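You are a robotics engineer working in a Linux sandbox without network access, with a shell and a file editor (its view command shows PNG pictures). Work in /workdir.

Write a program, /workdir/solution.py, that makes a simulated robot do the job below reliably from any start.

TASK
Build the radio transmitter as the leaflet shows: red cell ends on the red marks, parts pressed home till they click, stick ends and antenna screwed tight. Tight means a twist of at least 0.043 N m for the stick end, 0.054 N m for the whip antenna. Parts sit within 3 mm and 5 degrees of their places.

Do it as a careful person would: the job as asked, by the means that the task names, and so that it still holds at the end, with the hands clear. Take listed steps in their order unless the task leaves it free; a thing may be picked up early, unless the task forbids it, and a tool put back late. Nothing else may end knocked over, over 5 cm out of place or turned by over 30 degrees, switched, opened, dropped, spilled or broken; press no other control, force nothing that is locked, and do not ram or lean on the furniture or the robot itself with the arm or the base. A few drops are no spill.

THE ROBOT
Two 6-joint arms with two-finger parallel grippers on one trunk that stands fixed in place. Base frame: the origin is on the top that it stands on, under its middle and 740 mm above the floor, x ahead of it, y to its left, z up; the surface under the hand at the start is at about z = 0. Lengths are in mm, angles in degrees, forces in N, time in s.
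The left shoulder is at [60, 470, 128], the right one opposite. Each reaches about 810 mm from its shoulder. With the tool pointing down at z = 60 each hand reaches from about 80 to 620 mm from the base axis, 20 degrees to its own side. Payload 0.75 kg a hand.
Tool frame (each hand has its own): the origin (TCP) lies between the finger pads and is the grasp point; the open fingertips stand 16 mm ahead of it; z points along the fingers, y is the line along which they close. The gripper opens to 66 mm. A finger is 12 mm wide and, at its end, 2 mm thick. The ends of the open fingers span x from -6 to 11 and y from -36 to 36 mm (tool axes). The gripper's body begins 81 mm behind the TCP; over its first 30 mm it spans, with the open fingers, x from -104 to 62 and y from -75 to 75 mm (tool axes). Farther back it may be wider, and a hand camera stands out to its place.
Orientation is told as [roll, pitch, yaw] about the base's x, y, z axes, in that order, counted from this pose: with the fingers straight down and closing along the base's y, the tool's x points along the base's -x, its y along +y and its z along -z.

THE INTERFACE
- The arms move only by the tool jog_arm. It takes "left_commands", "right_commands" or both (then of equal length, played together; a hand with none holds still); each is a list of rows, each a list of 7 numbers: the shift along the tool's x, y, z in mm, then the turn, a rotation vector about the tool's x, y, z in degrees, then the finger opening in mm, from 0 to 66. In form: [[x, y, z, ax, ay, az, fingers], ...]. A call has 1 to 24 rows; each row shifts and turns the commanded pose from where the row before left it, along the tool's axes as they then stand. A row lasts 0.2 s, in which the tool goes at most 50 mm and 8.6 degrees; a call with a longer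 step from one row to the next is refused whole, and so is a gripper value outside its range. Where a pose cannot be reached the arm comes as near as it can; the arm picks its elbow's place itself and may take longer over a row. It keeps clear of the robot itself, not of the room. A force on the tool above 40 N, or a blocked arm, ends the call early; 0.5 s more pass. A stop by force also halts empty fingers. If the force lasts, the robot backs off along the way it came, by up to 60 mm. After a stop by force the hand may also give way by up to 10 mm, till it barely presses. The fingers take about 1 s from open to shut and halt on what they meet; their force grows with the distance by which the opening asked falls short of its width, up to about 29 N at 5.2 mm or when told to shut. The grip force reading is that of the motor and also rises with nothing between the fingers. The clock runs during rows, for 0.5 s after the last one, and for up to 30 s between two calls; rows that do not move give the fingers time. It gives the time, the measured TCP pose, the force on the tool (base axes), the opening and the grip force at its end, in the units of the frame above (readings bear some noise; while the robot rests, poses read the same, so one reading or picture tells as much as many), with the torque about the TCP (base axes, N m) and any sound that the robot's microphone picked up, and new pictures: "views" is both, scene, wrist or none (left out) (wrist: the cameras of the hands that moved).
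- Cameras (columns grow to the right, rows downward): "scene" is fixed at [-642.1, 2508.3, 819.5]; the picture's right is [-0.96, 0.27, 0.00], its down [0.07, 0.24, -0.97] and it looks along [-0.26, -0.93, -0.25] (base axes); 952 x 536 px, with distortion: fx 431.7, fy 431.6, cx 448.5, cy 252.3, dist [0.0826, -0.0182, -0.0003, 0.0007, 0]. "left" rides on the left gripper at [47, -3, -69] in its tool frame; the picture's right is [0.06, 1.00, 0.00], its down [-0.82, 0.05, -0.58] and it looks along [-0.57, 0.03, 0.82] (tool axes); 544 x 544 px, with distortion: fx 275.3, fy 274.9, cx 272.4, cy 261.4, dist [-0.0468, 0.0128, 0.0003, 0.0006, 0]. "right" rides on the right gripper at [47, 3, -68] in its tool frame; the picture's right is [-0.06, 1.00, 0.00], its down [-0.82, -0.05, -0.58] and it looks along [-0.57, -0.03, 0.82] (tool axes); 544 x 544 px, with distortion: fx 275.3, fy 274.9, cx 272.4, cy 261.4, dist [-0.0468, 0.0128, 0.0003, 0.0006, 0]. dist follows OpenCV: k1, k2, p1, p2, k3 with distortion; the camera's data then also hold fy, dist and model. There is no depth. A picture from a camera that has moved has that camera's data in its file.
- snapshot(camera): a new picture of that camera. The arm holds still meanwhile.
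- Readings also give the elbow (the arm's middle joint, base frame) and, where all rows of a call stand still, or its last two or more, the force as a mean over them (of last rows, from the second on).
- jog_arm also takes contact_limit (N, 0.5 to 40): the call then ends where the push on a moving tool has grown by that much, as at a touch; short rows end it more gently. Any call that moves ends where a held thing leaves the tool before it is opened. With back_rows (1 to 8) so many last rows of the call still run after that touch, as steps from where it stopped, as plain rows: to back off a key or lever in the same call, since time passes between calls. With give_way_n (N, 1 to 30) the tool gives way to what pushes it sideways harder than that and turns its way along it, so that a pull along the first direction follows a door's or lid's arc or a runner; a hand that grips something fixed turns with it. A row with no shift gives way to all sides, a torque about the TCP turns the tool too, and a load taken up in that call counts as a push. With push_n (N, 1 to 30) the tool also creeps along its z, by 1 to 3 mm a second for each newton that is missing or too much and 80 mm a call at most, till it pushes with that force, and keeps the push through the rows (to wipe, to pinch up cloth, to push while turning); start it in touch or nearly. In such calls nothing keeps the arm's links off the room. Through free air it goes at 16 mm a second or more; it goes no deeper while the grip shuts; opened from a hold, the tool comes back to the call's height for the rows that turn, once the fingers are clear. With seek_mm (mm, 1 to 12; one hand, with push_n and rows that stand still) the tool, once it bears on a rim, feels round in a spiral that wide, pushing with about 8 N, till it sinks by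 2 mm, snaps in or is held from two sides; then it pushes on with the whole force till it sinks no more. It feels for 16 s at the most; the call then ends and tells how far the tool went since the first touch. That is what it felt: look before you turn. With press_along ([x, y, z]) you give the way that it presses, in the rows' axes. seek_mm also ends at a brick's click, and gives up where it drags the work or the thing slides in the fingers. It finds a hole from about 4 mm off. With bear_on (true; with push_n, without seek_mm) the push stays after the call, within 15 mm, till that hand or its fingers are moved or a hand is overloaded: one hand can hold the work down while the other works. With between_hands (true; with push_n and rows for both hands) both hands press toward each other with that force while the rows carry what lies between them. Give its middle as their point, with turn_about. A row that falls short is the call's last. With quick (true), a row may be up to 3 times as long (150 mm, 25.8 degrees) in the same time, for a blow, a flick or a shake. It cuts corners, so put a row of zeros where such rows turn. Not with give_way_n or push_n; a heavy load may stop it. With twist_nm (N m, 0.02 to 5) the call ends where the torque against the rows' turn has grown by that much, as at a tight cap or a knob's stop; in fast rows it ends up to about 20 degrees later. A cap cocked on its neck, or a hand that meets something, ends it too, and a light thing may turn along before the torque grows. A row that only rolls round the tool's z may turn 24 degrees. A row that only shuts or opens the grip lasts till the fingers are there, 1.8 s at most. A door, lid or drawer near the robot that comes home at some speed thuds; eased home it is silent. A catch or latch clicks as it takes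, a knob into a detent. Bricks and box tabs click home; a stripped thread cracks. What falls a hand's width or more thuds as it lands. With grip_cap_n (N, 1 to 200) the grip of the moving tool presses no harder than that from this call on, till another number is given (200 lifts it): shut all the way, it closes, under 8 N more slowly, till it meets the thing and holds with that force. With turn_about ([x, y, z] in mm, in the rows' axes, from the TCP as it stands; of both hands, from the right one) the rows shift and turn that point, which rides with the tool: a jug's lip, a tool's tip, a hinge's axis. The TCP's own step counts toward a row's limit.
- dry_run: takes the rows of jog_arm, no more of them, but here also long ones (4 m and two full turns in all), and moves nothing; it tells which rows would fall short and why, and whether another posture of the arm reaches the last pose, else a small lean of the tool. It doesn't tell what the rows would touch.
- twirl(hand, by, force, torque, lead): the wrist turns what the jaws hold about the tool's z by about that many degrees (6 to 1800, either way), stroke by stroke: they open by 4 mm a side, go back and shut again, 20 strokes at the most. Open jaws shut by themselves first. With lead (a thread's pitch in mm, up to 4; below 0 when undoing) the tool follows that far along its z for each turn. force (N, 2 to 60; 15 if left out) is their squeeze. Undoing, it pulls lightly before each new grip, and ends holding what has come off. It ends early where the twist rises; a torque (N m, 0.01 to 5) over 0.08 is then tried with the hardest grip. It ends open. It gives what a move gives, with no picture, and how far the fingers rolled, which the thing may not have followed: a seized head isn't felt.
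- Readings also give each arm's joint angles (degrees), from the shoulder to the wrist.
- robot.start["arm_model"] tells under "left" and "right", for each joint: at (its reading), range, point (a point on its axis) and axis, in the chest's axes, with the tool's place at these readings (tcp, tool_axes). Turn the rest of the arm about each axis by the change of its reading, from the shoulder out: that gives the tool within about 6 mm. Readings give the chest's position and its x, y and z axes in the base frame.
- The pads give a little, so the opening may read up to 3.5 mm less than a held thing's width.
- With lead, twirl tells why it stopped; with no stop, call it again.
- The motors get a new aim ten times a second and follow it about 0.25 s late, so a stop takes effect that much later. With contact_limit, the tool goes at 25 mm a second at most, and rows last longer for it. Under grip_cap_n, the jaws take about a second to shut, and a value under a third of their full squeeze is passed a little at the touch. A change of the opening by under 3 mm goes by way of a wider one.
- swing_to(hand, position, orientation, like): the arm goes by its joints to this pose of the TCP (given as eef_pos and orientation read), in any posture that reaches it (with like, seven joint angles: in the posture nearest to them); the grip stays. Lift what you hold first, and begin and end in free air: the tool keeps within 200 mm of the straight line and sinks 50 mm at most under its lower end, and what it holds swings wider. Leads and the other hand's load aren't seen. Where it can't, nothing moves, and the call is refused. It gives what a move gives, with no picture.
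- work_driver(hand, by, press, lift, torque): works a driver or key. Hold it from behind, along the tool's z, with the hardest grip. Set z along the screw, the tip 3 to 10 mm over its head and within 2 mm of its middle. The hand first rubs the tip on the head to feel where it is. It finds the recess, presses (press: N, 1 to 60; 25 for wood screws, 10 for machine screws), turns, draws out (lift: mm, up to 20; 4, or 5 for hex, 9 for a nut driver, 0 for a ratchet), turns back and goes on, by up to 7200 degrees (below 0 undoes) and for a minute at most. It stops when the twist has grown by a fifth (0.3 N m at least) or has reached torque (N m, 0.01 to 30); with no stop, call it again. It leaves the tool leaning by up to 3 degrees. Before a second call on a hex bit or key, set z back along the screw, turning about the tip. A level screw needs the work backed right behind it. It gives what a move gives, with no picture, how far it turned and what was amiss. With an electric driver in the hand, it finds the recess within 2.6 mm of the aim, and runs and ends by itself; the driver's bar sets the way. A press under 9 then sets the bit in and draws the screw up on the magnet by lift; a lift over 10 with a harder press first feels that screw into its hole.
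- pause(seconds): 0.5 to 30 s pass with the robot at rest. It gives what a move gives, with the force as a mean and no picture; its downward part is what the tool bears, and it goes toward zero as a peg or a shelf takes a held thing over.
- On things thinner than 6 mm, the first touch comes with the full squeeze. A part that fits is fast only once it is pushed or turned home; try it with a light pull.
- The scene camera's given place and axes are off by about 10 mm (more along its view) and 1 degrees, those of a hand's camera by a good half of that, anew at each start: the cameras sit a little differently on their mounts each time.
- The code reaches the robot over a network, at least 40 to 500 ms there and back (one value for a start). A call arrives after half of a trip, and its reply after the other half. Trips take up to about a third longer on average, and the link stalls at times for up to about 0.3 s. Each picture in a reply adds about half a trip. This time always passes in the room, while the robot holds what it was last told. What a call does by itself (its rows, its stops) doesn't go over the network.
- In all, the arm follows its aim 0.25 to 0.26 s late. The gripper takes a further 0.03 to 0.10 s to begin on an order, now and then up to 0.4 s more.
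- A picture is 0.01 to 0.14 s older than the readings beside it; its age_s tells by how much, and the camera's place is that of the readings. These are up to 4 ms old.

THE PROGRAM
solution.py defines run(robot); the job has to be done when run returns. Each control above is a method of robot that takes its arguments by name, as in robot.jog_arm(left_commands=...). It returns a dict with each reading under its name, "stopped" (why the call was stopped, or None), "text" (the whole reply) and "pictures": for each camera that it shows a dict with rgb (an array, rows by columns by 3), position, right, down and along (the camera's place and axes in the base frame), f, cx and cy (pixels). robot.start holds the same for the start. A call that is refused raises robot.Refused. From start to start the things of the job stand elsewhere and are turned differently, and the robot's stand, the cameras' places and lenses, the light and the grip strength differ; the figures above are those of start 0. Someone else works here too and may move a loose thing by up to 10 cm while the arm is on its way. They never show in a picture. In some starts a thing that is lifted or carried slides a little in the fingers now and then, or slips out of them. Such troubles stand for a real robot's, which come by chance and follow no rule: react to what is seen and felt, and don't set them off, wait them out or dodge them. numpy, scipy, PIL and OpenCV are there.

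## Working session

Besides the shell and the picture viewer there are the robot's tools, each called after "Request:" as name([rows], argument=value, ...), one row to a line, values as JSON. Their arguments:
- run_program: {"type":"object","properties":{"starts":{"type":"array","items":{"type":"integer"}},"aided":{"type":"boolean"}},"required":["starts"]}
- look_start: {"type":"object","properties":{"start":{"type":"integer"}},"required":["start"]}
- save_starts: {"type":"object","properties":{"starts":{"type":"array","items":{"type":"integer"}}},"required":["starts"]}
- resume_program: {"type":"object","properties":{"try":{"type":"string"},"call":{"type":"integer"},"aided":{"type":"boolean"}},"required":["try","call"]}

Start 0 reads:
clock: 0.0
left_eef_pos: [338.6, 105.1, 217.8]
left_orientation: [0.7, 0.5, 0.0]
left_contact_force: [-0.5, 0.3, 0.1]
left_ft_torque: [-0.02, -0.01, 0.0]
left_width: 65.9
left_gripper_force: 0.1
left_joint angles: [52.7, 21.2, 0.0, 62.9, 0.0, 96.9, 52.6]
left_elbow: [159.0, 340.0, 386.1]
right_eef_pos: [316.3, -161.3, 257.0]
right_orientation: [-0.4, 0.4, 0.1]
right_contact_force: [0.2, 0.3, -0.2]
right_ft_torque: [0.02, -0.02, -0.02]
right_width: 65.9
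right_gripper_force: 0.1
right_joint angles: [50.3, 9.0, 0.0, 73.0, 0.1, 98.6, 50.2]
right_elbow: [128.1, -389.1, 415.0]
chest position: [0.1, 0.1, 127.9]
chest axes: [[1.0, 0.0004, 0.0], [-0.0004, 1.0, 0.0], [0.0, 0.0, 1.0]]
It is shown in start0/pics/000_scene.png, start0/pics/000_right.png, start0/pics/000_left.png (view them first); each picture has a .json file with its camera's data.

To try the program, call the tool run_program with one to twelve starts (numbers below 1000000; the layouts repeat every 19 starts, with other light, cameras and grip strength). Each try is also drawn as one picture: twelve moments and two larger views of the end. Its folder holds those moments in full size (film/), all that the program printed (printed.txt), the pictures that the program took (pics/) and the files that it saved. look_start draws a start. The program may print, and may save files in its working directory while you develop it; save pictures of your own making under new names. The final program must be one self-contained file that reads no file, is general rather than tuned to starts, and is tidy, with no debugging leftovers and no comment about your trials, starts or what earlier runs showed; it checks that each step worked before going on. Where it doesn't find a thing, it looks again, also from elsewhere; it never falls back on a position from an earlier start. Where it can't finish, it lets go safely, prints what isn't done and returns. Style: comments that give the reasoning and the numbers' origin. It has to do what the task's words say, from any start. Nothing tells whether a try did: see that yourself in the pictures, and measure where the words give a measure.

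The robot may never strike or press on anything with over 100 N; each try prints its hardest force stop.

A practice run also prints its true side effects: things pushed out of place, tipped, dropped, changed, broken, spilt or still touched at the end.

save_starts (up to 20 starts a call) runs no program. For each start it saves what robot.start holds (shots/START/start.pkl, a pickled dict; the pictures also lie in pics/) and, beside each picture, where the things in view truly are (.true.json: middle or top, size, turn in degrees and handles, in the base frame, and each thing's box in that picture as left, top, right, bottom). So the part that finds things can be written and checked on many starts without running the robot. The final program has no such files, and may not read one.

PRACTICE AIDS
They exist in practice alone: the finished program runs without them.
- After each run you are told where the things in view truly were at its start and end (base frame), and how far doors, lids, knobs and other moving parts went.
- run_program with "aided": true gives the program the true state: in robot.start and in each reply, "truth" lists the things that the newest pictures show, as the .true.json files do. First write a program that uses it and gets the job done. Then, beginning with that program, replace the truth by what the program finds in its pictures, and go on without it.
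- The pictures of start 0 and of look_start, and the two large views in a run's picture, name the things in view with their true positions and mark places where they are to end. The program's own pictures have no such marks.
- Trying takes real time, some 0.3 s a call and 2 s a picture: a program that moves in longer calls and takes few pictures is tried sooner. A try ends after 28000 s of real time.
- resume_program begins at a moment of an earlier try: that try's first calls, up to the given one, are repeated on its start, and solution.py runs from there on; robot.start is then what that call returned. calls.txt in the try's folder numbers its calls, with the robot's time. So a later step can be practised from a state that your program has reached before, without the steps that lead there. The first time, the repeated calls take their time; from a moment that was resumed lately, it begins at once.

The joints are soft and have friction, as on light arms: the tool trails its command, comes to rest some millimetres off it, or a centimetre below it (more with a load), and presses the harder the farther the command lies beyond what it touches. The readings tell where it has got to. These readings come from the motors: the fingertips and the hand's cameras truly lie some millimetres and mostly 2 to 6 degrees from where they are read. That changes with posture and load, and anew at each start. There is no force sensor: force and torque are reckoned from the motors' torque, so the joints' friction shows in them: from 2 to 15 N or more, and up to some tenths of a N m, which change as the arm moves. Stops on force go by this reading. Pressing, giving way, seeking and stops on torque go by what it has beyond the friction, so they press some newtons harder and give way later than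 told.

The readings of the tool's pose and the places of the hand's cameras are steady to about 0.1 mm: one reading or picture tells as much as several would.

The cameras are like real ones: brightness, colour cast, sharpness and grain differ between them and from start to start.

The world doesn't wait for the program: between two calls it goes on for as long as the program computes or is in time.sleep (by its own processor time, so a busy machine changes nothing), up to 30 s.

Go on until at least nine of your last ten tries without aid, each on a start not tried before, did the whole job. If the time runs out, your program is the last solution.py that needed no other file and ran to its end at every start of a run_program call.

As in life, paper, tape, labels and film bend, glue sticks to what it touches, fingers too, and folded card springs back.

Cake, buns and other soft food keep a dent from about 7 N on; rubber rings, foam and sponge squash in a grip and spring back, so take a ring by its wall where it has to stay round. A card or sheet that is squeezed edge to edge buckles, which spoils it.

```bash
cd /workdir; ls -laR . | head -50; cat start0/pics/*.json; nproc; free -g; python3 -V; pip list 2>/dev/null
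```

```text
.:
total 16
drwxr-xr-x  4 agent agent 4096 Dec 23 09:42 .
drwxr-xr-x 22 root  root  4096 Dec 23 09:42 ..
drwxr-xr-x  2 agent agent 4096 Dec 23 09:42 pics
drwxr-xr-x  3 agent agent 4096 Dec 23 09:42 start0

./pics:
total 8
drwxr-xr-x 2 agent agent 4096 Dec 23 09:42 .
drwxr-xr-x 4 agent agent 4096 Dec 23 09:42 ..

./start0:
total 12
drwxr-xr-x 3 agent agent 4096 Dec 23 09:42 .
drwxr-xr-x 4 agent agent 4096 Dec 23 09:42 ..
drwxr-xr-x 2 agent agent 4096 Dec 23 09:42 pics

./start0/pics:
total 1476
drwxr-xr-x 2 agent agent   4096 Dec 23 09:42 .
drwxr-xr-x 3 agent agent   4096 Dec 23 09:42 ..
-rw-r--r-- 1 agent agent    273 Jan  1  1970 000_left.json
-rw-r--r-- 1 agent agent 417087 Jan  1  1970 000_left.png
-rw-r--r-- 1 agent agent    274 Jan  1  1970 000_right.json
-rw-r--r-- 1 agent agent 405469 Jan  1  1970 000_right.png
-rw-r--r-- 1 agent agent    274 Jan  1  1970 000_scene.json
-rw-r--r-- 1 agent agent 667033 Jan  1  1970 000_scene.png
{"position": [291.8, 101.6, 286.5], "right": [-0.0589, 0.9982, 0.0134], "down": [0.8216, 0.0409, 0.5687], "along": [0.5671, 0.0445, -0.8224], "f": 275.3, "cx": 272.4, "cy": 261.4, "fy": 274.9, "dist": [-0.0468, 0.0128, 0.0003, 0.0006, 0], "model": "radial", "age_s": 0.028}{"position": [269.4, -158.1, 325.9], "right": [0.0595, 0.9982, -0.0067], "down": [0.8205, -0.0451, 0.57], "along": [0.5686, -0.0395, -0.8217], "f": 275.3, "cx": 272.4, "cy": 261.4, "fy": 274.9, "dist": [-0.0468, 0.0128, 0.0003, 0.0006, 0], "model": "radial", "age_s": 0.024}{"position": [-642.1, 2508.3, 819.5], "right": [-0.963, 0.2695, 0.0], "down": [0.0672, 0.2401, -0.9684], "along": [-0.261, -0.9326, -0.2493], "f": 431.7, "cx": 448.5, "cy": 252.3, "fy": 431.6, "dist": [0.0826, -0.0182, -0.0003, 0.0007, 0], "model": "radial", "age_s": 0.031}2
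               total        used        free      shared  buff/cache   available
Mem:               3           0           3           0           0           3
Swap:              0           0           0
Python 3.13.15
```

View /workdir/start0/pics/000_scene.png

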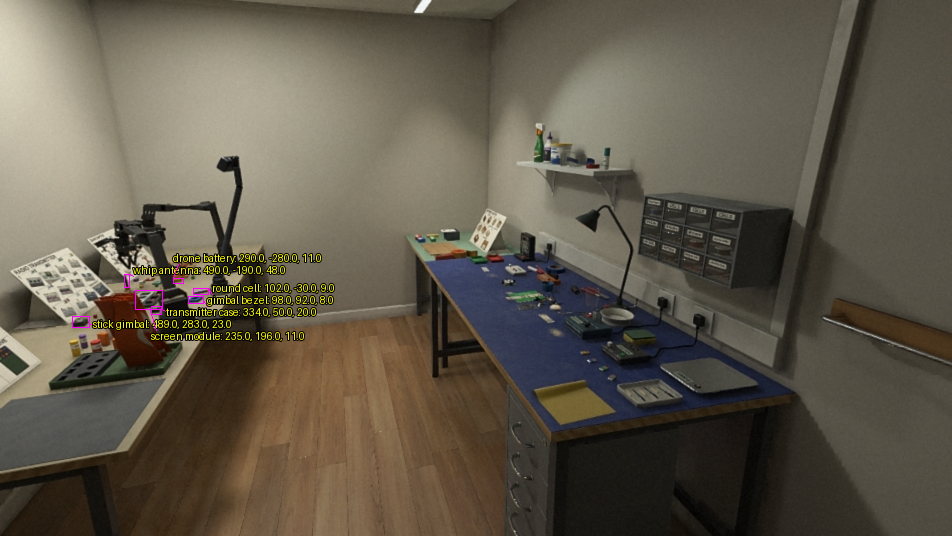

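View /workdir/start0/pics/000_left.png

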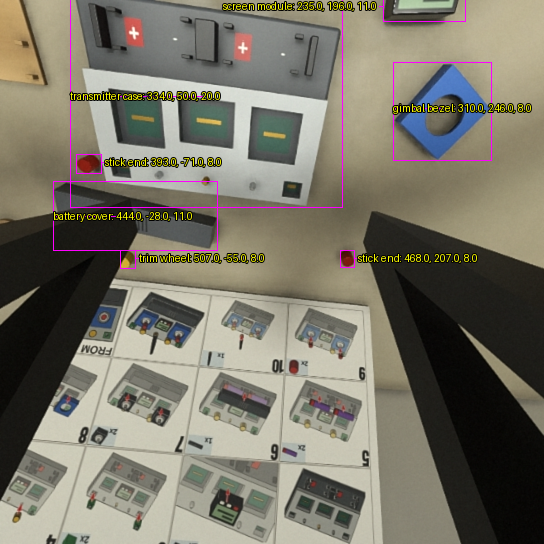

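View /workdir/start0/pics/000_right.png

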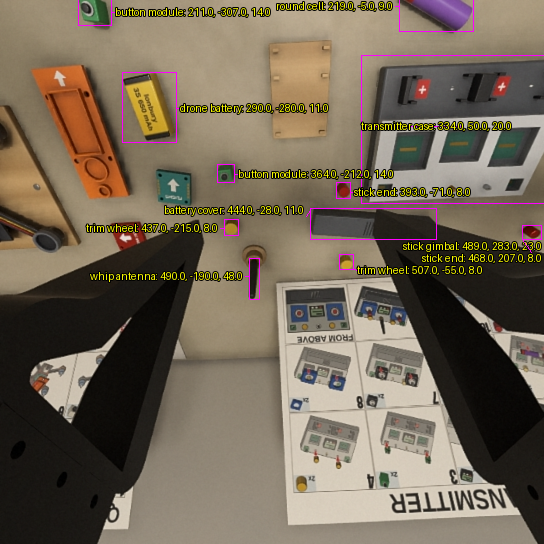

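Request:
save_starts(starts=[0,1,2,3,4,5,6,7,8,9,10,11,12,13,14,15,16,17,18])

```text
shots/0: start.pkl, pics/000_scene.true.json, pics/000_right.true.json, pics/000_left.true.json
shots/1: start.pkl, pics/000_scene.true.json, pics/000_right.true.json, pics/000_left.true.json
shots/2: start.pkl, pics/000_scene.true.json, pics/000_right.true.json, pics/000_left.true.json
shots/3: start.pkl, pics/000_scene.true.json, pics/000_right.true.json, pics/000_left.true.json
shots/4: start.pkl, pics/000_scene.true.json, pics/000_right.true.json, pics/000_left.true.json
shots/5: start.pkl, pics/000_scene.true.json, pics/000_right.true.json, pics/000_left.true.json
shots/6: start.pkl, pics/000_scene.true.json, pics/000_right.true.json, pics/000_left.true.json
shots/7: start.pkl, pics/000_scene.true.json, pics/000_right.true.json, pics/000_left.true.json
shots/8: start.pkl, pics/000_scene.true.json, pics/000_right.true.json, pics/000_left.true.json
shots/9: start.pkl, pics/000_scene.true.json, pics/000_right.true.json, pics/000_left.true.json
shots/10: start.pkl, pics/000_scene.true.json, pics/000_right.true.json, pics/000_left.true.json
shots/11: start.pkl, pics/000_scene.true.json, pics/000_right.true.json, pics/000_left.true.json
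shots/12: start.pkl, pics/000_scene.true.json, pics/000_right.true.json, pics/000_left.true.json
shots/13: start.pkl, pics/000_scene.true.json, pics/000_right.true.json, pics/000_left.true.json
shots/14: start.pkl, pics/000_scene.true.json, pics/000_right.true.json, pics/000_left.true.json
shots/15: start.pkl, pics/000_scene.true.json, pics/000_right.true.json, pics/000_left.true.json
shots/16: start.pkl, pics/000_scene.true.json, pics/000_right.true.json, pics/000_left.true.json
shots/17: start.pkl, pics/000_scene.true.json, pics/000_right.true.json, pics/000_left.true.json
shots/18: start.pkl, pics/000_scene.true.json, pics/000_right.true.json, pics/000_left.true.json
```

```bash
cd /workdir; mkdir -p dev tmp; cat > dev/mont.py <<'E'
import sys,cv2,numpy as np
def mont(ims,cols,out,scale=1):
    h=max(i.shape[0] for i in ims);w=max(i.shape[1] for i in ims)
    rows=(len(ims)+cols-1)//cols
    M=np.zeros((rows*h,cols*w,3),np.uint8)
    for k,i in enumerate(ims):
        M[k//cols*h:k//cols*h+i.shape[0],k%cols*w:k%cols*w+i.shape[1]]=i
    if scale!=1: M=cv2.resize(M,None,fx=scale,fy=scale,interpolation=cv2.INTER_CUBIC if scale>1 else cv2.INTER_AREA)
    cv2.imwrite(out,M)
if __name__=='__main__':
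    mont([cv2.imread(f) for f in sys.argv[4:]],int(sys.argv[2]),sys.argv[1],float(sys.argv[3]))
E
python3 - <<'E'
import sys; sys.path.insert(0,'dev')
import cv2,json
from mont import mont
ims=[]
for s in [1,2,3]:
    for c in ['left','right']:
        ims.append(cv2.imread(f'shots/{s}/pics/000_{c}.png')[::-1,::-1])
mont([ims[i] for i in [0,2,4,1,3,5]],3,'tmp/a.png')
for s in range(19):
    d={}
    for c in ['left','right','scene']:
        for t in json.load(open(f'shots/{s}/pics/000_{c}.true.json'))['things']:
            d[(t['name'],tuple(t['centre']))]=t
    print(s,' | '.join(f"{k[0].split()[-1][:5]} {int(k[1][0])},{int(k[1][1])} y{int(t['yaw'])}" for k,t in sorted(d.items())))
E
```

```text
0 cover 444,-28 y-97 | modul 211,-307 y172 | modul 364,-212 y-86 | batte 290,-280 y-84 | bezel 98,92 y-10 | bezel 310,246 y152 | cell 102,-30 y-158 | cell 219,-5 y-114 | modul 235,196 y-81 | end 393,-71 y-162 | end 468,207 y-179 | gimba 489,283 y-86 | case 334,50 y-90 | wheel 437,-215 y-92 | wheel 507,-55 y178 | anten 490,-190 y-90
1 cover 463,17 y67 | modul 414,-98 y-67 | modul 455,-229 y45 | contr 380,-280 y-102 | bezel 144,-10 y113 | bezel 172,303 y30 | cell 198,-149 y113 | cell 340,-203 y25 | modul 132,146 y-17 | end 289,145 y-175 | gimba 304,315 y132 | gimba 389,173 y-20 | case 314,13 y-95 | wheel 282,188 y-152 | wheel 575,-258 y-1 | anten 490,-190 y-90
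2 cover 475,55 y-86 | modul 368,-139 y-43 | modul 462,-133 y-138 | batte 290,-280 y-84 | contr 380,-280 y-102 | bezel 369,405 y51 | camer 457,-282 y-60 | cell 233,-116 y85 | modul 478,326 y-50 | end 416,-103 y136 | end 433,-56 y-56 | gimba 344,283 y83 | gimba 420,227 y55 | case 334,50 y-90 | wheel 298,-202 y59 | anten 490,-190 y-90
3 cover 482,57 y100 | modul 453,-61 y-96 | modul 475,-98 y90 | bezel 157,274 y-35 | bezel 431,238 y-20 | cell 378,-188 y162 | cell 414,-127 y165 | modul 180,167 y176 | end 242,-13 y-147 | end 448,-238 y142 | gimba 211,83 y157 | gimba 290,183 y62 | case 353,31 y-90 | wheel 176,-68 y-47 | wheel 216,-114 y93 | anten 490,-190 y-90
4 cover 379,341 y-159 | modul 168,170 y105 | modul 465,-84 y138 | bezel 124,261 y-2 | bezel 429,231 y-35 | cell 184,-236 y169 | cell 315,-202 y36 | modul 477,95 y-49 | end 180,5 y128 | end 478,-146 y-154 | gimba 226,103 y62 | gimba 333,218 y50 | case 344,76 y-91 | wheel 158,-36 y-28 | wheel 485,-24 y-113 | anten 490,-190 y-90
5 cover 450,70 y-92 | modul 207,-25 y-122 | modul 485,-65 y103 | bezel 194,225 y-134 | bezel 197,330 y-32 | cell 137,-42 y-166 | cell 231,-207 y46 | modul 474,211 y-49 | end 200,-76 y86 | end 431,-102 y5 | gimba 163,85 y22 | gimba 374,215 y149 | case 324,51 y-100 | wheel 406,-208 y-28 | wheel 634,-198 y-95 | anten 490,-190 y-90
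6 cover 479,165 y-106 | modul 177,64 y113 | modul 363,-112 y169 | batte 290,-230 y-84 | bezel 163,172 y44 | bezel 268,444 y120 | cell 277,-167 y-173 | modul 245,313 y-168 | end 501,0 y59 | gimba 318,196 y-68 | gimba 328,293 y0 | case 351,53 y-89 | leafl 632,173 y-89 | wheel 168,23 y174 | wheel 459,-48 y-151 | anten 490,-140 y-90
7 cover 453,134 y91 | modul 349,22 y166 | modul 496,53 y-41 | bezel 152,234 y3 | bezel 437,455 y119 | cell 77,100 y-41 | cell 383,-105 y-102 | modul 422,265 y-38 | end 369,114 y-9 | end 587,-161 y95 | gimba 190,400 y-123 | gimba 293,483 y-24 | case 271,158 y-94 | wheel 185,-110 y19 | wheel 438,-111 y150 | anten 490,-90 y-90
8 cover 470,128 y-79 | modul 506,-99 y150 | batte 290,-280 y-84 | bezel 320,347 y84 | bezel 415,294 y104 | cell 456,-98 y-84 | cell 571,-265 y138 | modul 273,257 y125 | end 412,-215 y-8 | end 412,-108 y44 | gimba 118,139 y123 | gimba 144,-57 y106 | case 324,63 y-89 | wheel 177,108 y-61 | wheel 279,-188 y46 | anten 490,-190 y-90
9 cover 473,-62 y-98 | modul 224,-11 y68 | modul 281,-283 y15 | bezel 276,346 y-178 | bezel 384,205 y-6 | cell 167,-142 y-14 | cell 395,-259 y91 | modul 495,263 y173 | end 112,-262 y-129 | end 348,-231 y155 | gimba 136,18 y136 | gimba 276,149 y165 | case 334,0 y-90 | wheel 361,-171 y21 | wheel 579,-302 y115 | anten 490,-240 y-90
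10 cover 489,-6 y81 | modul 108,-13 y133 | modul 521,-121 y79 | bezel 161,191 y67 | bezel 375,234 y-131 | cell 175,-55 y119 | cell 236,-257 y162 | modul 526,285 y99 | end 436,-109 y160 | end 538,-235 y-60 | gimba 288,215 y-155 | gimba 456,-172 y-92 | case 349,23 y-91 | wheel 225,-24 y-98 | wheel 435,159 y-102 | anten 490,-240 y-90
11 cover 203,-29 y-168 | modul 183,-242 y77 | modul 399,-134 y-129 | batte 290,-280 y-84 | bezel 375,411 y-71 | cell 221,-107 y-14 | cell 270,-210 y62 | modul 262,146 y-73 | end 431,-211 y-3 | end 438,-152 y-14 | gimba 163,48 y-119 | gimba 388,285 y139 | case 415,52 y-128 | wheel 327,210 y144 | wheel 358,-175 y110 | anten 490,-190 y-90
12 cover 474,51 y-91 | modul 332,-134 y-92 | batte 290,-230 y-84 | contr 380,-230 y-102 | bezel 275,440 y152 | bezel 306,329 y-165 | camer 457,-232 y-60 | cell 393,-33 y179 | end 330,241 y87 | end 433,44 y111 | gimba 423,347 y-31 | deck 316,-310 y-90 | case 323,109 y-91 | wheel 456,275 y-164 | wheel 563,-177 y-70 | anten 490,-140 y-90
13 cover 473,-133 y-107 | modul 434,-250 y46 | modul 463,60 y-122 | bezel 327,243 y-76 | bezel 353,162 y158 | tube 297,425 y-90 | cell 124,-121 y66 | cell 355,-139 y156 | modul 452,182 y2 | end 429,61 y-74 | gimba 177,33 y-155 | gimba 195,112 y162 | case 334,0 y-90 | wheel 234,-290 y-93 | wheel 541,-364 y-151 | anten 490,-240 y-90
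14 cover 218,58 y-73 | modul 449,-117 y-10 | modul 486,-5 y-77 | bezel 168,278 y78 | bezel 247,363 y-89 | cell 197,-79 y120 | cell 359,-159 y107 | modul 473,248 y88 | end 492,31 y-129 | end 625,-161 y163 | gimba 208,203 y-146 | gimba 353,387 y58 | case 377,77 y-82 | wheel 380,218 y-32 | wheel 506,-219 y-125 | anten 490,-140 y-90
15 cover 479,71 y-77 | modul 402,-50 y-72 | modul 407,4 y-3 | bezel 288,213 y-177 | bezel 435,288 y-62 | cell 249,-201 y-143 | cell 535,-241 y-11 | modul 153,285 y162 | end 154,-173 y150 | end 362,-142 y-40 | gimba 209,213 y151 | gimba 357,206 y-10 | case 199,58 y-158 | wheel 408,-162 y64 | wheel 483,-119 y-48 | anten 490,-190 y-90
16 cover 381,-18 y-91 | modul 442,-158 y86 | batte 290,-280 y-84 | bezel 197,353 y68 | bezel 411,255 y55 | cell 171,-161 y152 | cell 329,169 y26 | modul 463,370 y-34 | end 449,-241 y-44 | end 460,150 y36 | gimba 227,227 y-31 | gimba 455,-85 y-131 | case 237,7 y13 | wheel 258,-205 y-71 | wheel 321,-222 y-37 | anten 490,-190 y-90
17 cover 464,19 y-90 | modul 405,-181 y42 | modul 509,35 y113 | bezel 98,148 y31 | bezel 459,175 y-76 | cell 164,-123 y-172 | cell 183,31 y-83 | modul 460,315 y89 | end 369,-164 y-137 | end 499,-189 y-146 | gimba 312,209 y30 | gimba 413,249 y174 | case 352,-13 y-96 | wheel 225,82 y-173 | wheel 376,-232 y-155 | anten 490,-240 y-90
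18 cover 473,73 y-94 | modul 403,-112 y-121 | modul 442,-141 y179 | batte 290,-280 y-84 | bezel 124,191 y110 | bezel 376,370 y-74 | cell 263,-124 y-156 | modul 446,221 y-108 | end 443,-82 y-170 | end 471,-241 y-25 | gimba 301,184 y-120 | gimba 405,292 y29 | case 288,20 y179 | wheel 159,-169 y27 | wheel 418,20 y144 | anten 490,-190 y-90
```

View /workdir/tmp/a.png

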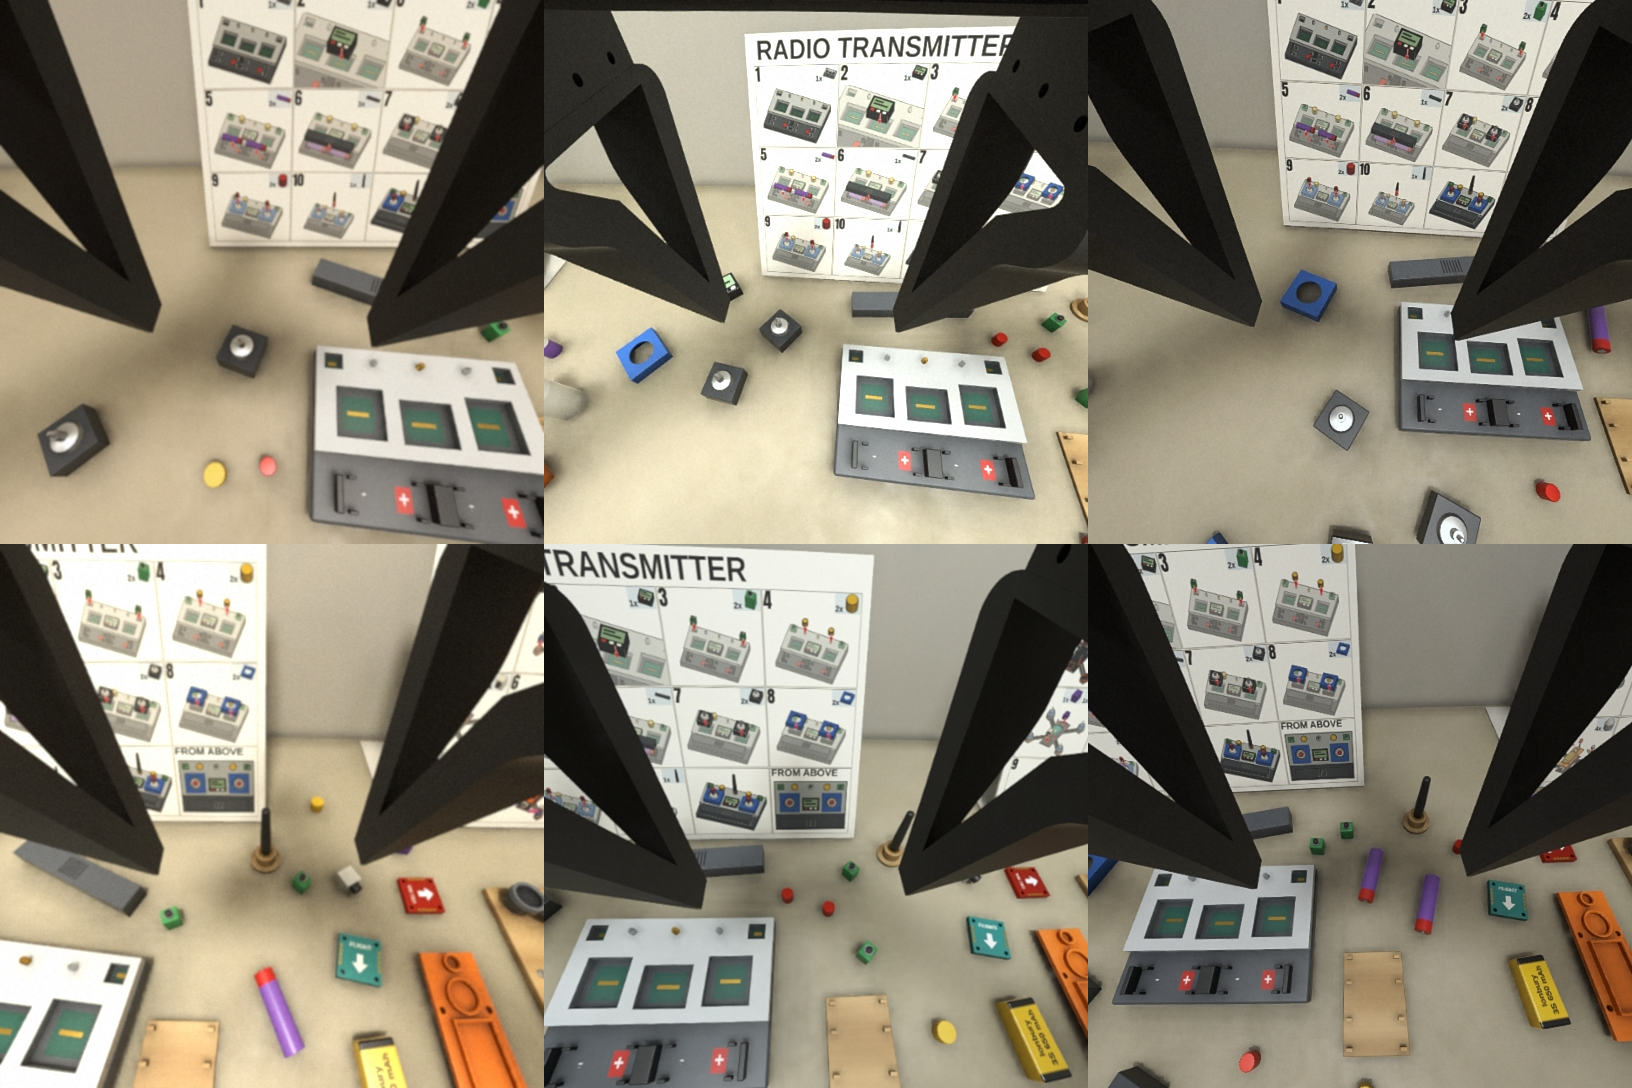

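Request:
look_start(start=15)

```text
clock: 0.0
left_eef_pos: [354.0, 222.5, 246.0]
left_orientation: [0.4, 0.5, 0.0]
left_contact_force: [0.1, 0.3, -0.1]
left_ft_torque: [-0.03, -0.02, -0.03]
left_width: 66.1
left_gripper_force: 0.0
left_joint angles: [40.1, 5.5, 0.0, 79.7, 0.1, 95.5, 40.0]
left_elbow: [126.9, 413.1, 420.9]
right_eef_pos: [347.9, -65.5, 218.7]
right_orientation: [-0.7, 0.5, 0.1]
right_contact_force: [0.5, -0.1, 0.2]
right_ft_torque: [0.01, -0.01, -0.02]
right_width: 66.1
right_gripper_force: 0.0
right_joint angles: [54.5, 31.2, 0.0, 46.3, 0.1, 103.3, 54.4]
right_elbow: [179.9, -301.8, 354.0]
chest position: [0.1, -0.0, 127.9]
chest axes: [[1.0, 0.0004, 0.0], [-0.0004, 1.0, 0.0], [0.0, 0.0, 1.0]]
pictures: runs/002_start15/pics/000_scene.png, runs/002_start15/pics/000_right.png, runs/002_start15/pics/000_left.png
```

```bash
cd /workdir; python3 - <<'E'
import sys; sys.path.insert(0,'dev')
import cv2,json
from mont import mont
ims=[]
for s in [7,11,15,16]:
    for c in ['left','right']:
        ims.append(cv2.imread(f'shots/{s}/pics/000_{c}.png')[::-1,::-1])
mont([ims[i] for i in [0,2,4,6,1,3,5,7]],4,'tmp/a.png',0.9)
E
```

```text
(no output)
```

View /workdir/tmp/a.png

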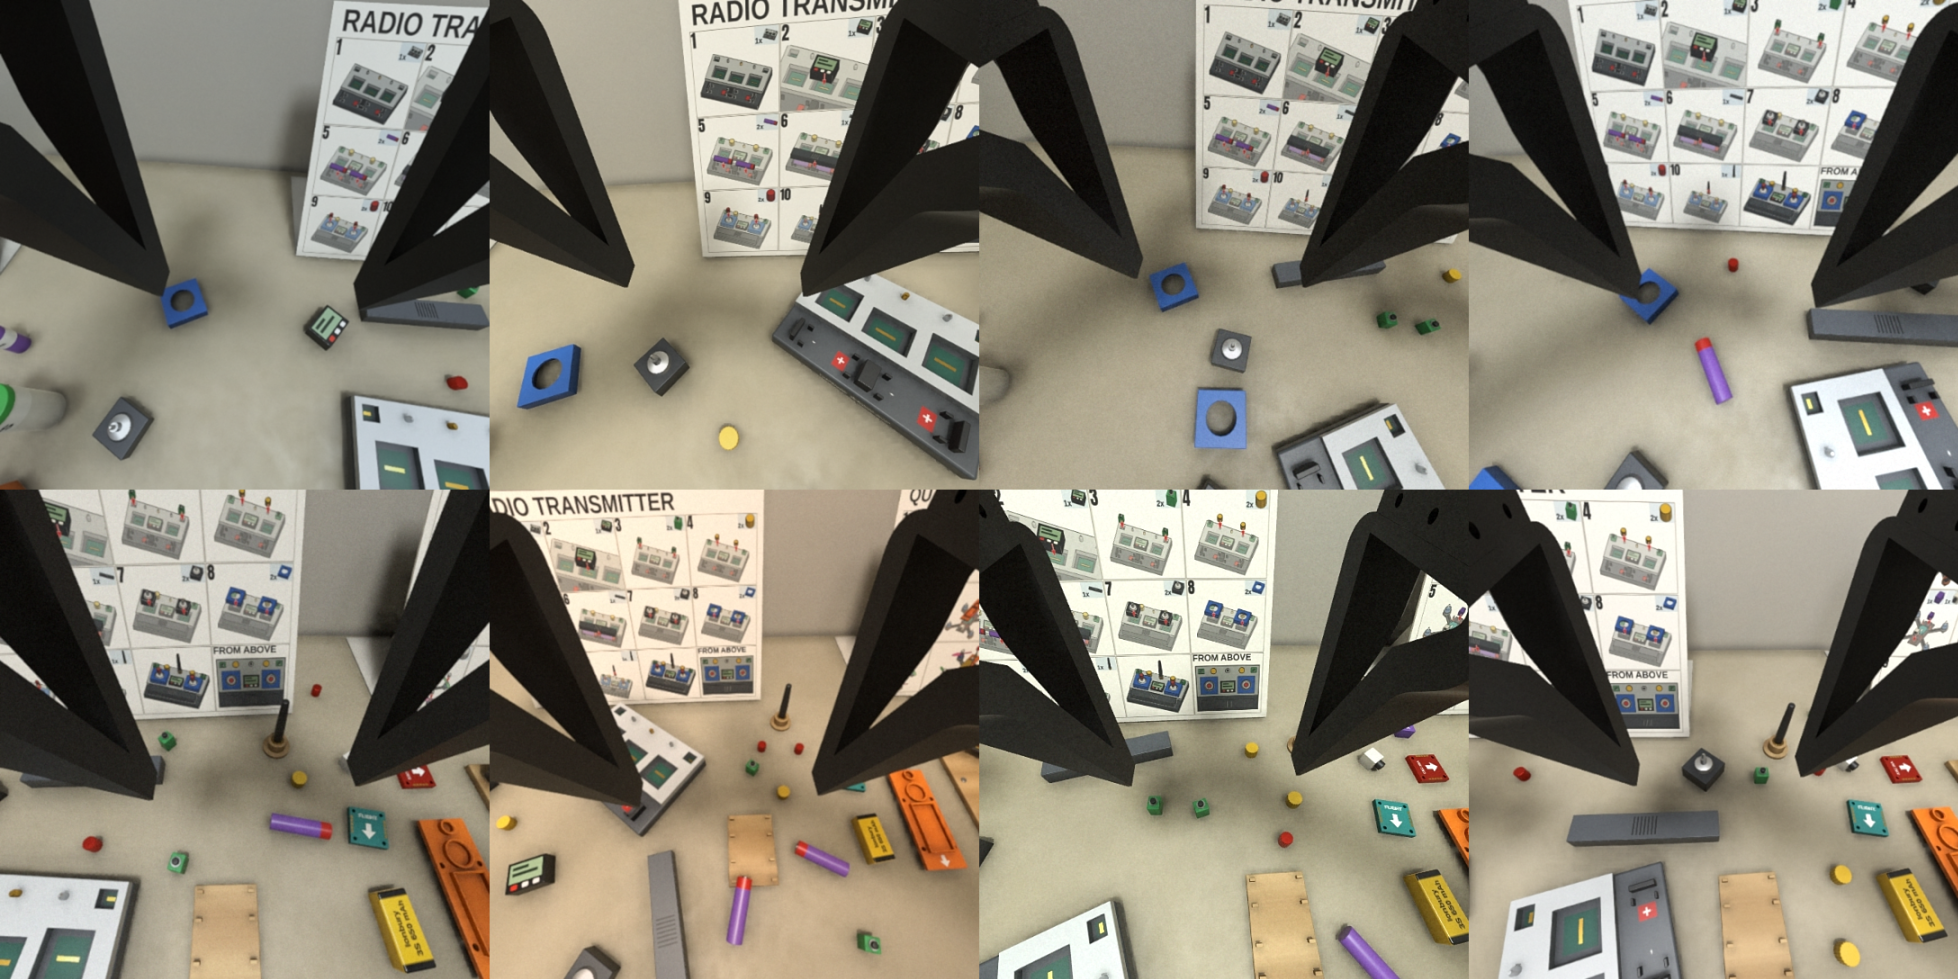

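```bash
cd /workdir; cat > dev/lib0.py <<'E'
import numpy as np, cv2, pickle, time
from scipy.spatial.transform import Rotation as Rot
R0=np.diag([-1.,1,-1])
def rpy(o): return Rot.from_euler('xyz',o,degrees=True).as_matrix()@R0
def to_rpy(R): return Rot.from_matrix(R@R0).as_euler('xyz',degrees=True)
class Arm:
    def __init__(s,robot,side):
        s.robot=robot;s.side=side;s.read(robot.start)
        s.cp=s.p.copy();s.cR=s.R.copy();s.g=66
    def read(s,r):
        s.r=r;s.p=np.array(r[s.side+'_eef_pos']);s.R=rpy(r[s.side+'_orientation'])
        s.f=np.array(r[s.side+'_contact_force']);s.w=r[s.side+'_width'];s.q=r[s.side+'_joint angles']
    def rows(s,p,R,step=40,astep=8):
        d=np.array(p,float)-s.cp; rv=Rot.from_matrix(s.cR.T@R).as_rotvec(degrees=True)
        n=int(max(1,np.ceil(np.linalg.norm(d)/step),np.ceil(np.linalg.norm(rv)/astep)))
        out=[];Rk=s.cR.copy();dR=Rot.from_rotvec(rv/n,degrees=True).as_matrix()
        for k in range(n):
            out.append([*map(float,Rk.T@d/n),*map(float,rv/n),float(s.g)]);Rk=Rk@dR
        return out
    def go(s,p,R=None,step=40,hold=1,**kw):
        R=s.cR if R is None else R
        rows=s.rows(p,R,step)+[[0,0,0,0,0,0,float(s.g)]]*hold
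        for i in range(0,len(rows),24):
            t=time.time()
            r=s.robot.jog_arm(**{s.side+'_commands':rows[i:i+24]},**kw)
            s.read(r)
        s.cp=np.array(p,float);s.cR=R
        print(s.side,'cmd',np.round(s.cp,1),np.round(to_rpy(R),1),'got',s.p,r[s.side+'_orientation'],'f',s.f,'w',s.w,'stop',r['stopped'],'t',r['clock'],'real %.1f'%(time.time()-t))
        return r
E
cat dev/lib0.py > solution.py; cat >> solution.py <<'E'
def run(robot):
    print(robot.start.keys()); print(robot.start.get('truth')); print(dir(robot))
    L=Arm(robot,'left');Rr=Arm(robot,'right')
    log=[]
    def shot(a):
        t=time.time();r=robot.snapshot(camera=a.side);log.append(r);print('snap',time.time()-t)
    r=Rr.go([250,-250,250]); print(r['text'])
    L.go([450,120,200],rpy([0,-25,0]));shot(L)
    L.go([520,170,170],rpy([0,-30,0]));shot(L)
    L.go([520,60,170],rpy([0,-30,0]));shot(L)
    L.go([500,170,100],rpy([0,-30,0]));shot(L)
    L.go([500,60,100],rpy([0,-30,0]));shot(L)
    L.go([340,50,150],rpy([0,0,0]));shot(L)
    L.go([334,50,100],rpy([0,35,0]));shot(L)
    L.go([334,50,70],rpy([0,0,0]));shot(L)
    L.go([280,50,70],rpy([0,0,0]));shot(L)
    L.go([380,50,70],rpy([0,0,0]));shot(L)
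    L.go([380,110,70],rpy([0,0,0]));shot(L)
    L.go([334,80,70],rpy([0,0,-90]));shot(L)
    L.go([334,50,70],rpy([0,0,-170]));shot(L)
    print(log[-1]['text']);print(log[-1].keys()); print(log[-1].get('truth'))
    pickle.dump(log,open('log.pkl','wb'))
E
```

```text
(no output)
```

Request:
run_program(starts=[0], aided=true)

```text
start 0: the program ran to its end; ended at 25 s after 27 calls; force stops 0; side effects: none; picture: runs/003_start0/film.png
truly, at the start (base frame, mm): transmitter case middle [334.0, 50.0, 20.0], turned -90.0 degrees; stick gimbal middle [489.0, 283.0, 23.0], turned -86.0 degrees; screen module middle [235.0, 196.0, 11.0], turned -81.0 degrees; gimbal bezel middle [310.0, 246.0, 8.0], turned 152.0 degrees; stick end middle [468.0, 207.0, 8.0], turned -179.0 degrees; button module middle [211.0, -307.0, 14.0], turned 172.0 degrees; trim wheel middle [507.0, -55.0, 8.0], turned 178.0 degrees; round cell middle [102.0, -30.0, 9.0], turned -158.0 degrees; gimbal bezel middle [98.0, 92.0, 8.0], turned -10.0 degrees; stick end middle [393.0, -71.0, 8.0], turned -162.0 degrees; button module middle [364.0, -212.0, 14.0], turned -86.0 degrees; trim wheel middle [437.0, -215.0, 8.0], turned -92.0 degrees; round cell middle [219.0, -5.0, 9.0], turned -114.0 degrees; battery cover middle [444.0, -28.0, 11.0], turned -97.0 degrees; whip antenna middle [490.0, -190.0, 48.0], turned -90.0 degrees; drone battery middle [290.0, -280.0, 11.0], turned -84.0 degrees
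truly, at the end (base frame, mm): transmitter case middle [334.0, 50.0, 20.0], turned -90.0 degrees; stick gimbal middle [489.0, 283.0, 23.0], turned -86.0 degrees; screen module middle [235.0, 196.0, 11.0], turned -81.0 degrees; button module middle [211.0, -307.0, 14.0], turned 172.0 degrees; trim wheel middle [507.0, -55.0, 8.0], turned 178.0 degrees; round cell middle [102.0, -30.0, 9.0], turned -158.0 degrees; gimbal bezel middle [98.0, 92.0, 8.0], turned -10.0 degrees; stick end middle [393.0, -71.0, 8.0], turned -162.0 degrees; button module middle [364.0, -212.0, 14.0], turned -86.0 degrees; trim wheel middle [437.0, -215.0, 8.0], turned -92.0 degrees; round cell middle [219.0, -5.0, 9.0], turned -114.0 degrees; battery cover middle [444.0, -28.0, 11.0], turned -97.0 degrees; whip antenna middle [490.0, -190.0, 48.0], turned -90.0 degrees; drone battery middle [290.0, -280.0, 11.0], turned -84.0 degrees; top deck middle [316.0, -360.0, 16.0], turned -90.0 degrees; flight controller middle [380.0, -280.0, 4.0], turned -102.0 degrees
  -0.2] w 65.9 stop None t 22.2 real 1.4
snap 1.829601764678955
left cmd [334.  50.  70.] [   0.    0. -170.] got [335.3  52.1  73.4] [0.1, 0.3, -169.5] f [-3.1  5.5 -1. ] w 65.9 stop None t 25.3 real 1.4
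snap 1.1754908561706543
taken
dict_keys(['stopped', 'text', 'taken', 'truth', 'pictures'])
[{'name': 'transmitter case', 'centre': [334.0, 50.0, 20.0], 'size': [190.0, 136.0, 40.0], 'yaw': -90.0, 'tilt': 0, 'foot_top_z': [0.0, 40.0]}, {'name': 'stick gimbal', 'centre': [489.0, 283.0, 23.0], 'size': [40.0, 40.0, 46.0], 'yaw': -86.0, 'tilt': 0, 'foot_top_z': [0.0, 46.0]}, {'name': 'screen module', 'centre': [235.0, 196.0, 11.0], 'size': [44.0, 34.0, 21.0], 'yaw': -81.0, 'tilt': 0, 'foot_top_z': [0.0, 21.0]}, {'name': 'stick end', 'centre': [468.0, 207.0, 8.0], 'size': [14.0, 14.0, 16.0], 'yaw': -179.0, 'tilt': 0, 'foot_top_z': [0.0, 16.0]}, {'name': 'button module', 'centre': [211.0, -307.0, 14.0], 'size': [16.0, 14.0, 27.0], 'yaw': 172.0, 'tilt': 0, 'foot_top_z': [0.0, 27.0]}, {'name': 'trim wheel', 'centre': [507.0, -55.0, 8.0], 'size': [17.0, 17.0, 15.0], 'yaw': 178.0, 'tilt': 0, 'foot_top_z': [0.0, 15.0]}, {'name': 'round cell', 'centre': [102.0, -30.0, 9.0], 'size': [65.0, 17.0, 17.0], 'yaw': -158.0, 'tilt': 0, 'foot_top_z': [0.0, 17.0]}, {'name': 'gimbal bezel', 'centre': [98.0, 92.0, 8.0], 'size': [52.0, 52.0, 16.0], 'yaw': -10.0, 'tilt': 0, 'foot_top_z': [0.0, 16.0]}, {'name': 'stick end', 'centre': [393.0, -71.0, 8.0], 'size': [14.0, 14.0, 16.0], 'yaw': -162.0, 'tilt': 0, 'foot_top_z': [0.0, 16.0]}, {'name': 'button module', 'centre': [364.0, -212.0, 14.0], 'size': [16.0, 14.0, 27.0], 'yaw': -86.0, 'tilt': 0, 'foot_top_z': [0.0, 27.0]}, {'name': 'trim wheel', 'centre': [437.0, -215.0, 8.0], 'size': [17.0, 17.0, 15.0], 'yaw': -92.0, 'tilt': 0, 'foot_top_z': [0.0, 15.0]}, {'name': 'round cell', 'centre': [219.0, -5.0, 9.0], 'size': [65.0, 17.0, 17.0], 'yaw': -114.0, 'tilt': 0, 'foot_top_z': [0.0, 17.0]}, {'name': 'battery cover', 'centre': [444.0, -28.0, 11.0], 'size':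 [161.0, 29.0, 22.0], 'yaw': -97.0, 'tilt': 0, 'foot_top_z': [0.0, 22.0]}, {'name': 'whip antenna', 'centre': [490.0, -190.0, 48.0], 'size': [14.0, 14.0, 85.0], 'yaw': -90.0, 'tilt': 0, 'foot_top_z': [5.0, 90.0]}, {'name': 'drone battery', 'centre': [290.0, -280.0, 11.0], 'size': [28.0, 58.0, 22.0], 'yaw': -84.0, 'tilt': 0, 'foot_top_z': [0.0, 22.0]}, {'name': 'top deck', 'centre': [316.0, -360.0, 16.0], 'size': [50.0, 134.0, 11.0], 'yaw': -90.0, 'tilt': 0, 'foot_top_z': [10.0, 21.0]}]
```

```bash
cd /workdir; ls runs/003_start0 runs/003_start0/pics; cut -c1-400 runs/003_start0/printed.txt | head -70; cat runs/003_start0/calls.txt | head -8 | cut -c1-200
```

```text
runs/003_start0:
calls.txt
film
film.png
log.pkl
pics
printed.txt
solution.py

runs/003_start0/pics:
000_left.json
000_left.png
000_right.json
000_right.png
000_scene.json
000_scene.png
003_left.json
003_left.png
005_left.json
005_left.png
008_left.json
008_left.png
010_left.json
010_left.png
012_left.json
012_left.png
015_left.json
015_left.png
017_left.json
017_left.png
019_left.json
019_left.png
022_left.json
022_left.png
024_left.json
024_left.png
026_left.json
026_left.png
029_left.json
029_left.png
031_left.json
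031_left.png
dict_keys(['stopped', 'text', 'clock', 'left_eef_pos', 'left_orientation', 'left_contact_force', 'left_ft_torque', 'left_width', 'left_gripper_force', 'left_joint angles', 'left_elbow', 'right_eef_pos', 'right_orientation', 'right_contact_force', 'right_ft_torque', 'right_width', 'right_gripper_force', 'right_joint angles', 'right_elbow', 'chest position', 'chest axes', 'truth', 'pictures', 'arm_m
[{'name': 'transmitter case', 'centre': [334.0, 50.0, 20.0], 'size': [190.0, 136.0, 40.0], 'yaw': -90.0, 'tilt': 0, 'foot_top_z': [0.0, 40.0]}, {'name': 'stick gimbal', 'centre': [489.0, 283.0, 23.0], 'size': [40.0, 40.0, 46.0], 'yaw': -86.0, 'tilt': 0, 'foot_top_z': [0.0, 46.0]}, {'name': 'screen module', 'centre': [235.0, 196.0, 11.0], 'size': [44.0, 34.0, 21.0], 'yaw': -81.0, 'tilt': 0, 'foot_t
['Refused', '__class__', '__delattr__', '__dict__', '__dir__', '__doc__', '__eq__', '__firstlineno__', '__format__', '__ge__', '__getattr__', '__getattribute__', '__getstate__', '__gt__', '__hash__', '__init__', '__init_subclass__', '__le__', '__lt__', '__module__', '__ne__', '__new__', '__reduce__', '__reduce_ex__', '__repr__', '__setattr__', '__sizeof__', '__static_attributes__', '__str__', '__s
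right cmd [ 250. -250.  250.] [-0.4  0.4  0.1] got [ 251.2 -248.6  247. ] [-0.8, 0.7, 0.1] f [1.4 4.  2.6] w 65.9 stop None t 1.4 real 0.7
clock: 1.4
left_eef_pos: [338.5, 104.8, 217.9]
left_orientation: [0.7, 0.5, 0.0]
left_contact_force: [0.0, -0.3, -0.5]
left_ft_torque: [0.07, -0.01, -0.01]
left_width: 65.9
left_gripper_force: 0.2
left_joint angles: [52.7, 21.2, 0.0, 62.9, 0.1, 96.9, 52.6]
left_elbow: [159.0, 340.0, 386.1]
right_eef_pos: [251.2, -248.6, 247.0]
right_orientation: [-0.8, 0.7, 0.1]
right_contact_force: [1.4, 4.0, 2.6]
right_ft_torque: [-0.08, 0.09, 0.03]
right_width: 65.9
right_gripper_force: 0.0
right_joint angles: [49.1, -11.9, 0.0, 99.4, 0.1, 93.5, 49.0]
right_elbow: [58.2, -473.1, 433.9]
right joints allow a turn about the tool's z of: [120.0, -220.0]
chest position: [0.1, 0.1, 127.9]
chest axes: [[1.0, 0.0, 0.0], [0.0, 1.0, 0.0], [0.0, 0.0, 1.0]]
left cmd [450. 120. 200.] [  0. -25.   0.] got [448.7 119.3 205. ] [-0.5, -24.8, 0.2] f [ 0.1 -1.3  1.5] w 65.9 stop None t 3.0 real 0.7
snap 1.1611907482147217
left cmd [520. 170. 170.] [  0. -30.   0.] got [517.3 168.5 178. ] [-1.1, -30.3, 0.6] f [ 0.9 -0.8  1.9] w 65.9 stop None t 4.4 real 0.7
snap 0.9155397415161133
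left cmd [520.  60. 170.] [  0. -30.   0.] got [520.5  60.7 172.7] [-0.3, -29.8, 0.1] f [-5.8  6.5 -1.5] w 65.9 stop None t 5.9 real 0.7
snap 1.3958027362823486
left cmd [500. 170. 100.] [  0. -30.   0.] got [498.6 168.2  87. ] [0.7, -28.8, -0.5] f [ 4.9 -3.2  0.5] w 65.9 stop None t 7.6 real 0.8
snap 0.8884499073028564
left cmd [500.  60. 100.] [  0. -30.   0.] got [500.5  63.1 101.2] [-0.1, -30.1, 0.0] f [-3.7  5.7 -0.7] w 65.9 stop None t 9.1 real 0.7
snap 0.8928165435791016
left cmd [340.  50. 150.] [0. 0. 0.] got [342.6  51.  136.9] [1.0, 0.2, 0.0] f [ 1.7 -2.9 -0.6] w 65.9 stop None t 11.1 real 0.8
snap 1.5203285217285156
left cmd [334.  50. 100.] [ 0. 35.  0.] got [334.1  49.9 102.7] [-0.1, 34.6, -0.3] f [-6.2  6.7 -2.4] w 65.9 stop None t 12.9 real 1.0
snap 0.930128812789917
left cmd [334.  50.  70.] [0. 0. 0.] got [335.1  51.5  58.5] [1.0, 0.9, -0.2] f [ 4.9 -5.9 -0.6] w 65.9 stop None t 14.8 real 0.9
snap 1.094621181488037
left cmd [280.  50.  70.] [0. 0. 0.] got [281.7  50.6  59.8] [1.3, 0.6, 0.0] f [ 2.8 -5.  -0.9] w 65.9 stop None t 16.2 real 0.6
snap 1.3749275207519531
left cmd [380.  50.  70.] [0. 0. 0.] got [378.3  50.3  72.4] [-0.1, -0.1, -0.1] f [-4.3  5.  -0.3] w 65.9 stop None t 17.7 real 0.7
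snap 0.8864889144897461
left cmd [380. 110.  70.] [0. 0. 0.] got [378.6 109.4  57.6] [1.1, 0.9, -0.2] f [ 4.3 -4.2 -0.1] w 65.9 stop None t 18.9 real 0.6
snap 0.8665175437927246
left cmd [334.  80.  70.] [  0.   0. -90.] got [334.6  80.9  58.8] [-0.8, 1.3, -89.4] f [ 3.4 -4.  -0.2] w 65.9 stop None t 22.2 real 1.4
snap 1.829601764678955
left cmd [334.  50.  70.] [   0.    0. -170.] got [335.3  52.1  73.4] [0.1, 0.3, -169.5] f [-3.1  5.5 -1. ] w 65.9 stop None t 25.3 real 1.4
snap 1.1754908561706543
taken
dict_keys(['stopped', 'text', 'taken', 'truth', 'pictures'])
[{'name': 'transmitter case', 'centre': [334.0, 50.0, 20.0], 'size': [190.0, 136.0, 40.0], 'yaw': -90.0, 'tilt': 0, 'foot_top_z': [0.0, 40.0]}, {'name': 'stick gimbal', 'centre': [489.0, 283.0, 23.0], 'size': [40.0, 40.0, 46.0], 'yaw': -86.0, 'tilt': 0, 'foot_top_z': [0.0, 46.0]}, {'name': 'screen module', 'centre': [235.0, 196.0, 11.0], 'size': [44.0, 34.0, 21.0], 'yaw': -81.0, 'tilt': 0, 'foot_t
1 1.4 s jog_arm
2 3.0 s jog_arm
3 3.0 s snapshot
4 4.4 s jog_arm
5 4.5 s snapshot
6 5.9 s jog_arm
7 6.0 s snapshot
8 7.6 s jog_arm
```

```bash
cd /workdir; python3 - <<'E'
import sys; sys.path.insert(0,'dev')
import cv2,json
from mont import mont
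d='runs/003_start0/pics/'
mont([cv2.imread(d+f'{i:03d}_left.png')[::-1,::-1] for i in [5,8,10,12]],2,'tmp/a.png',1.7)
mont([cv2.imread(d+f'{i:03d}_left.png')[::-1,::-1] for i in [15,17,19,22,24,31]],3,'tmp/b.png',1.2)
E
```

```text
(no output)
```

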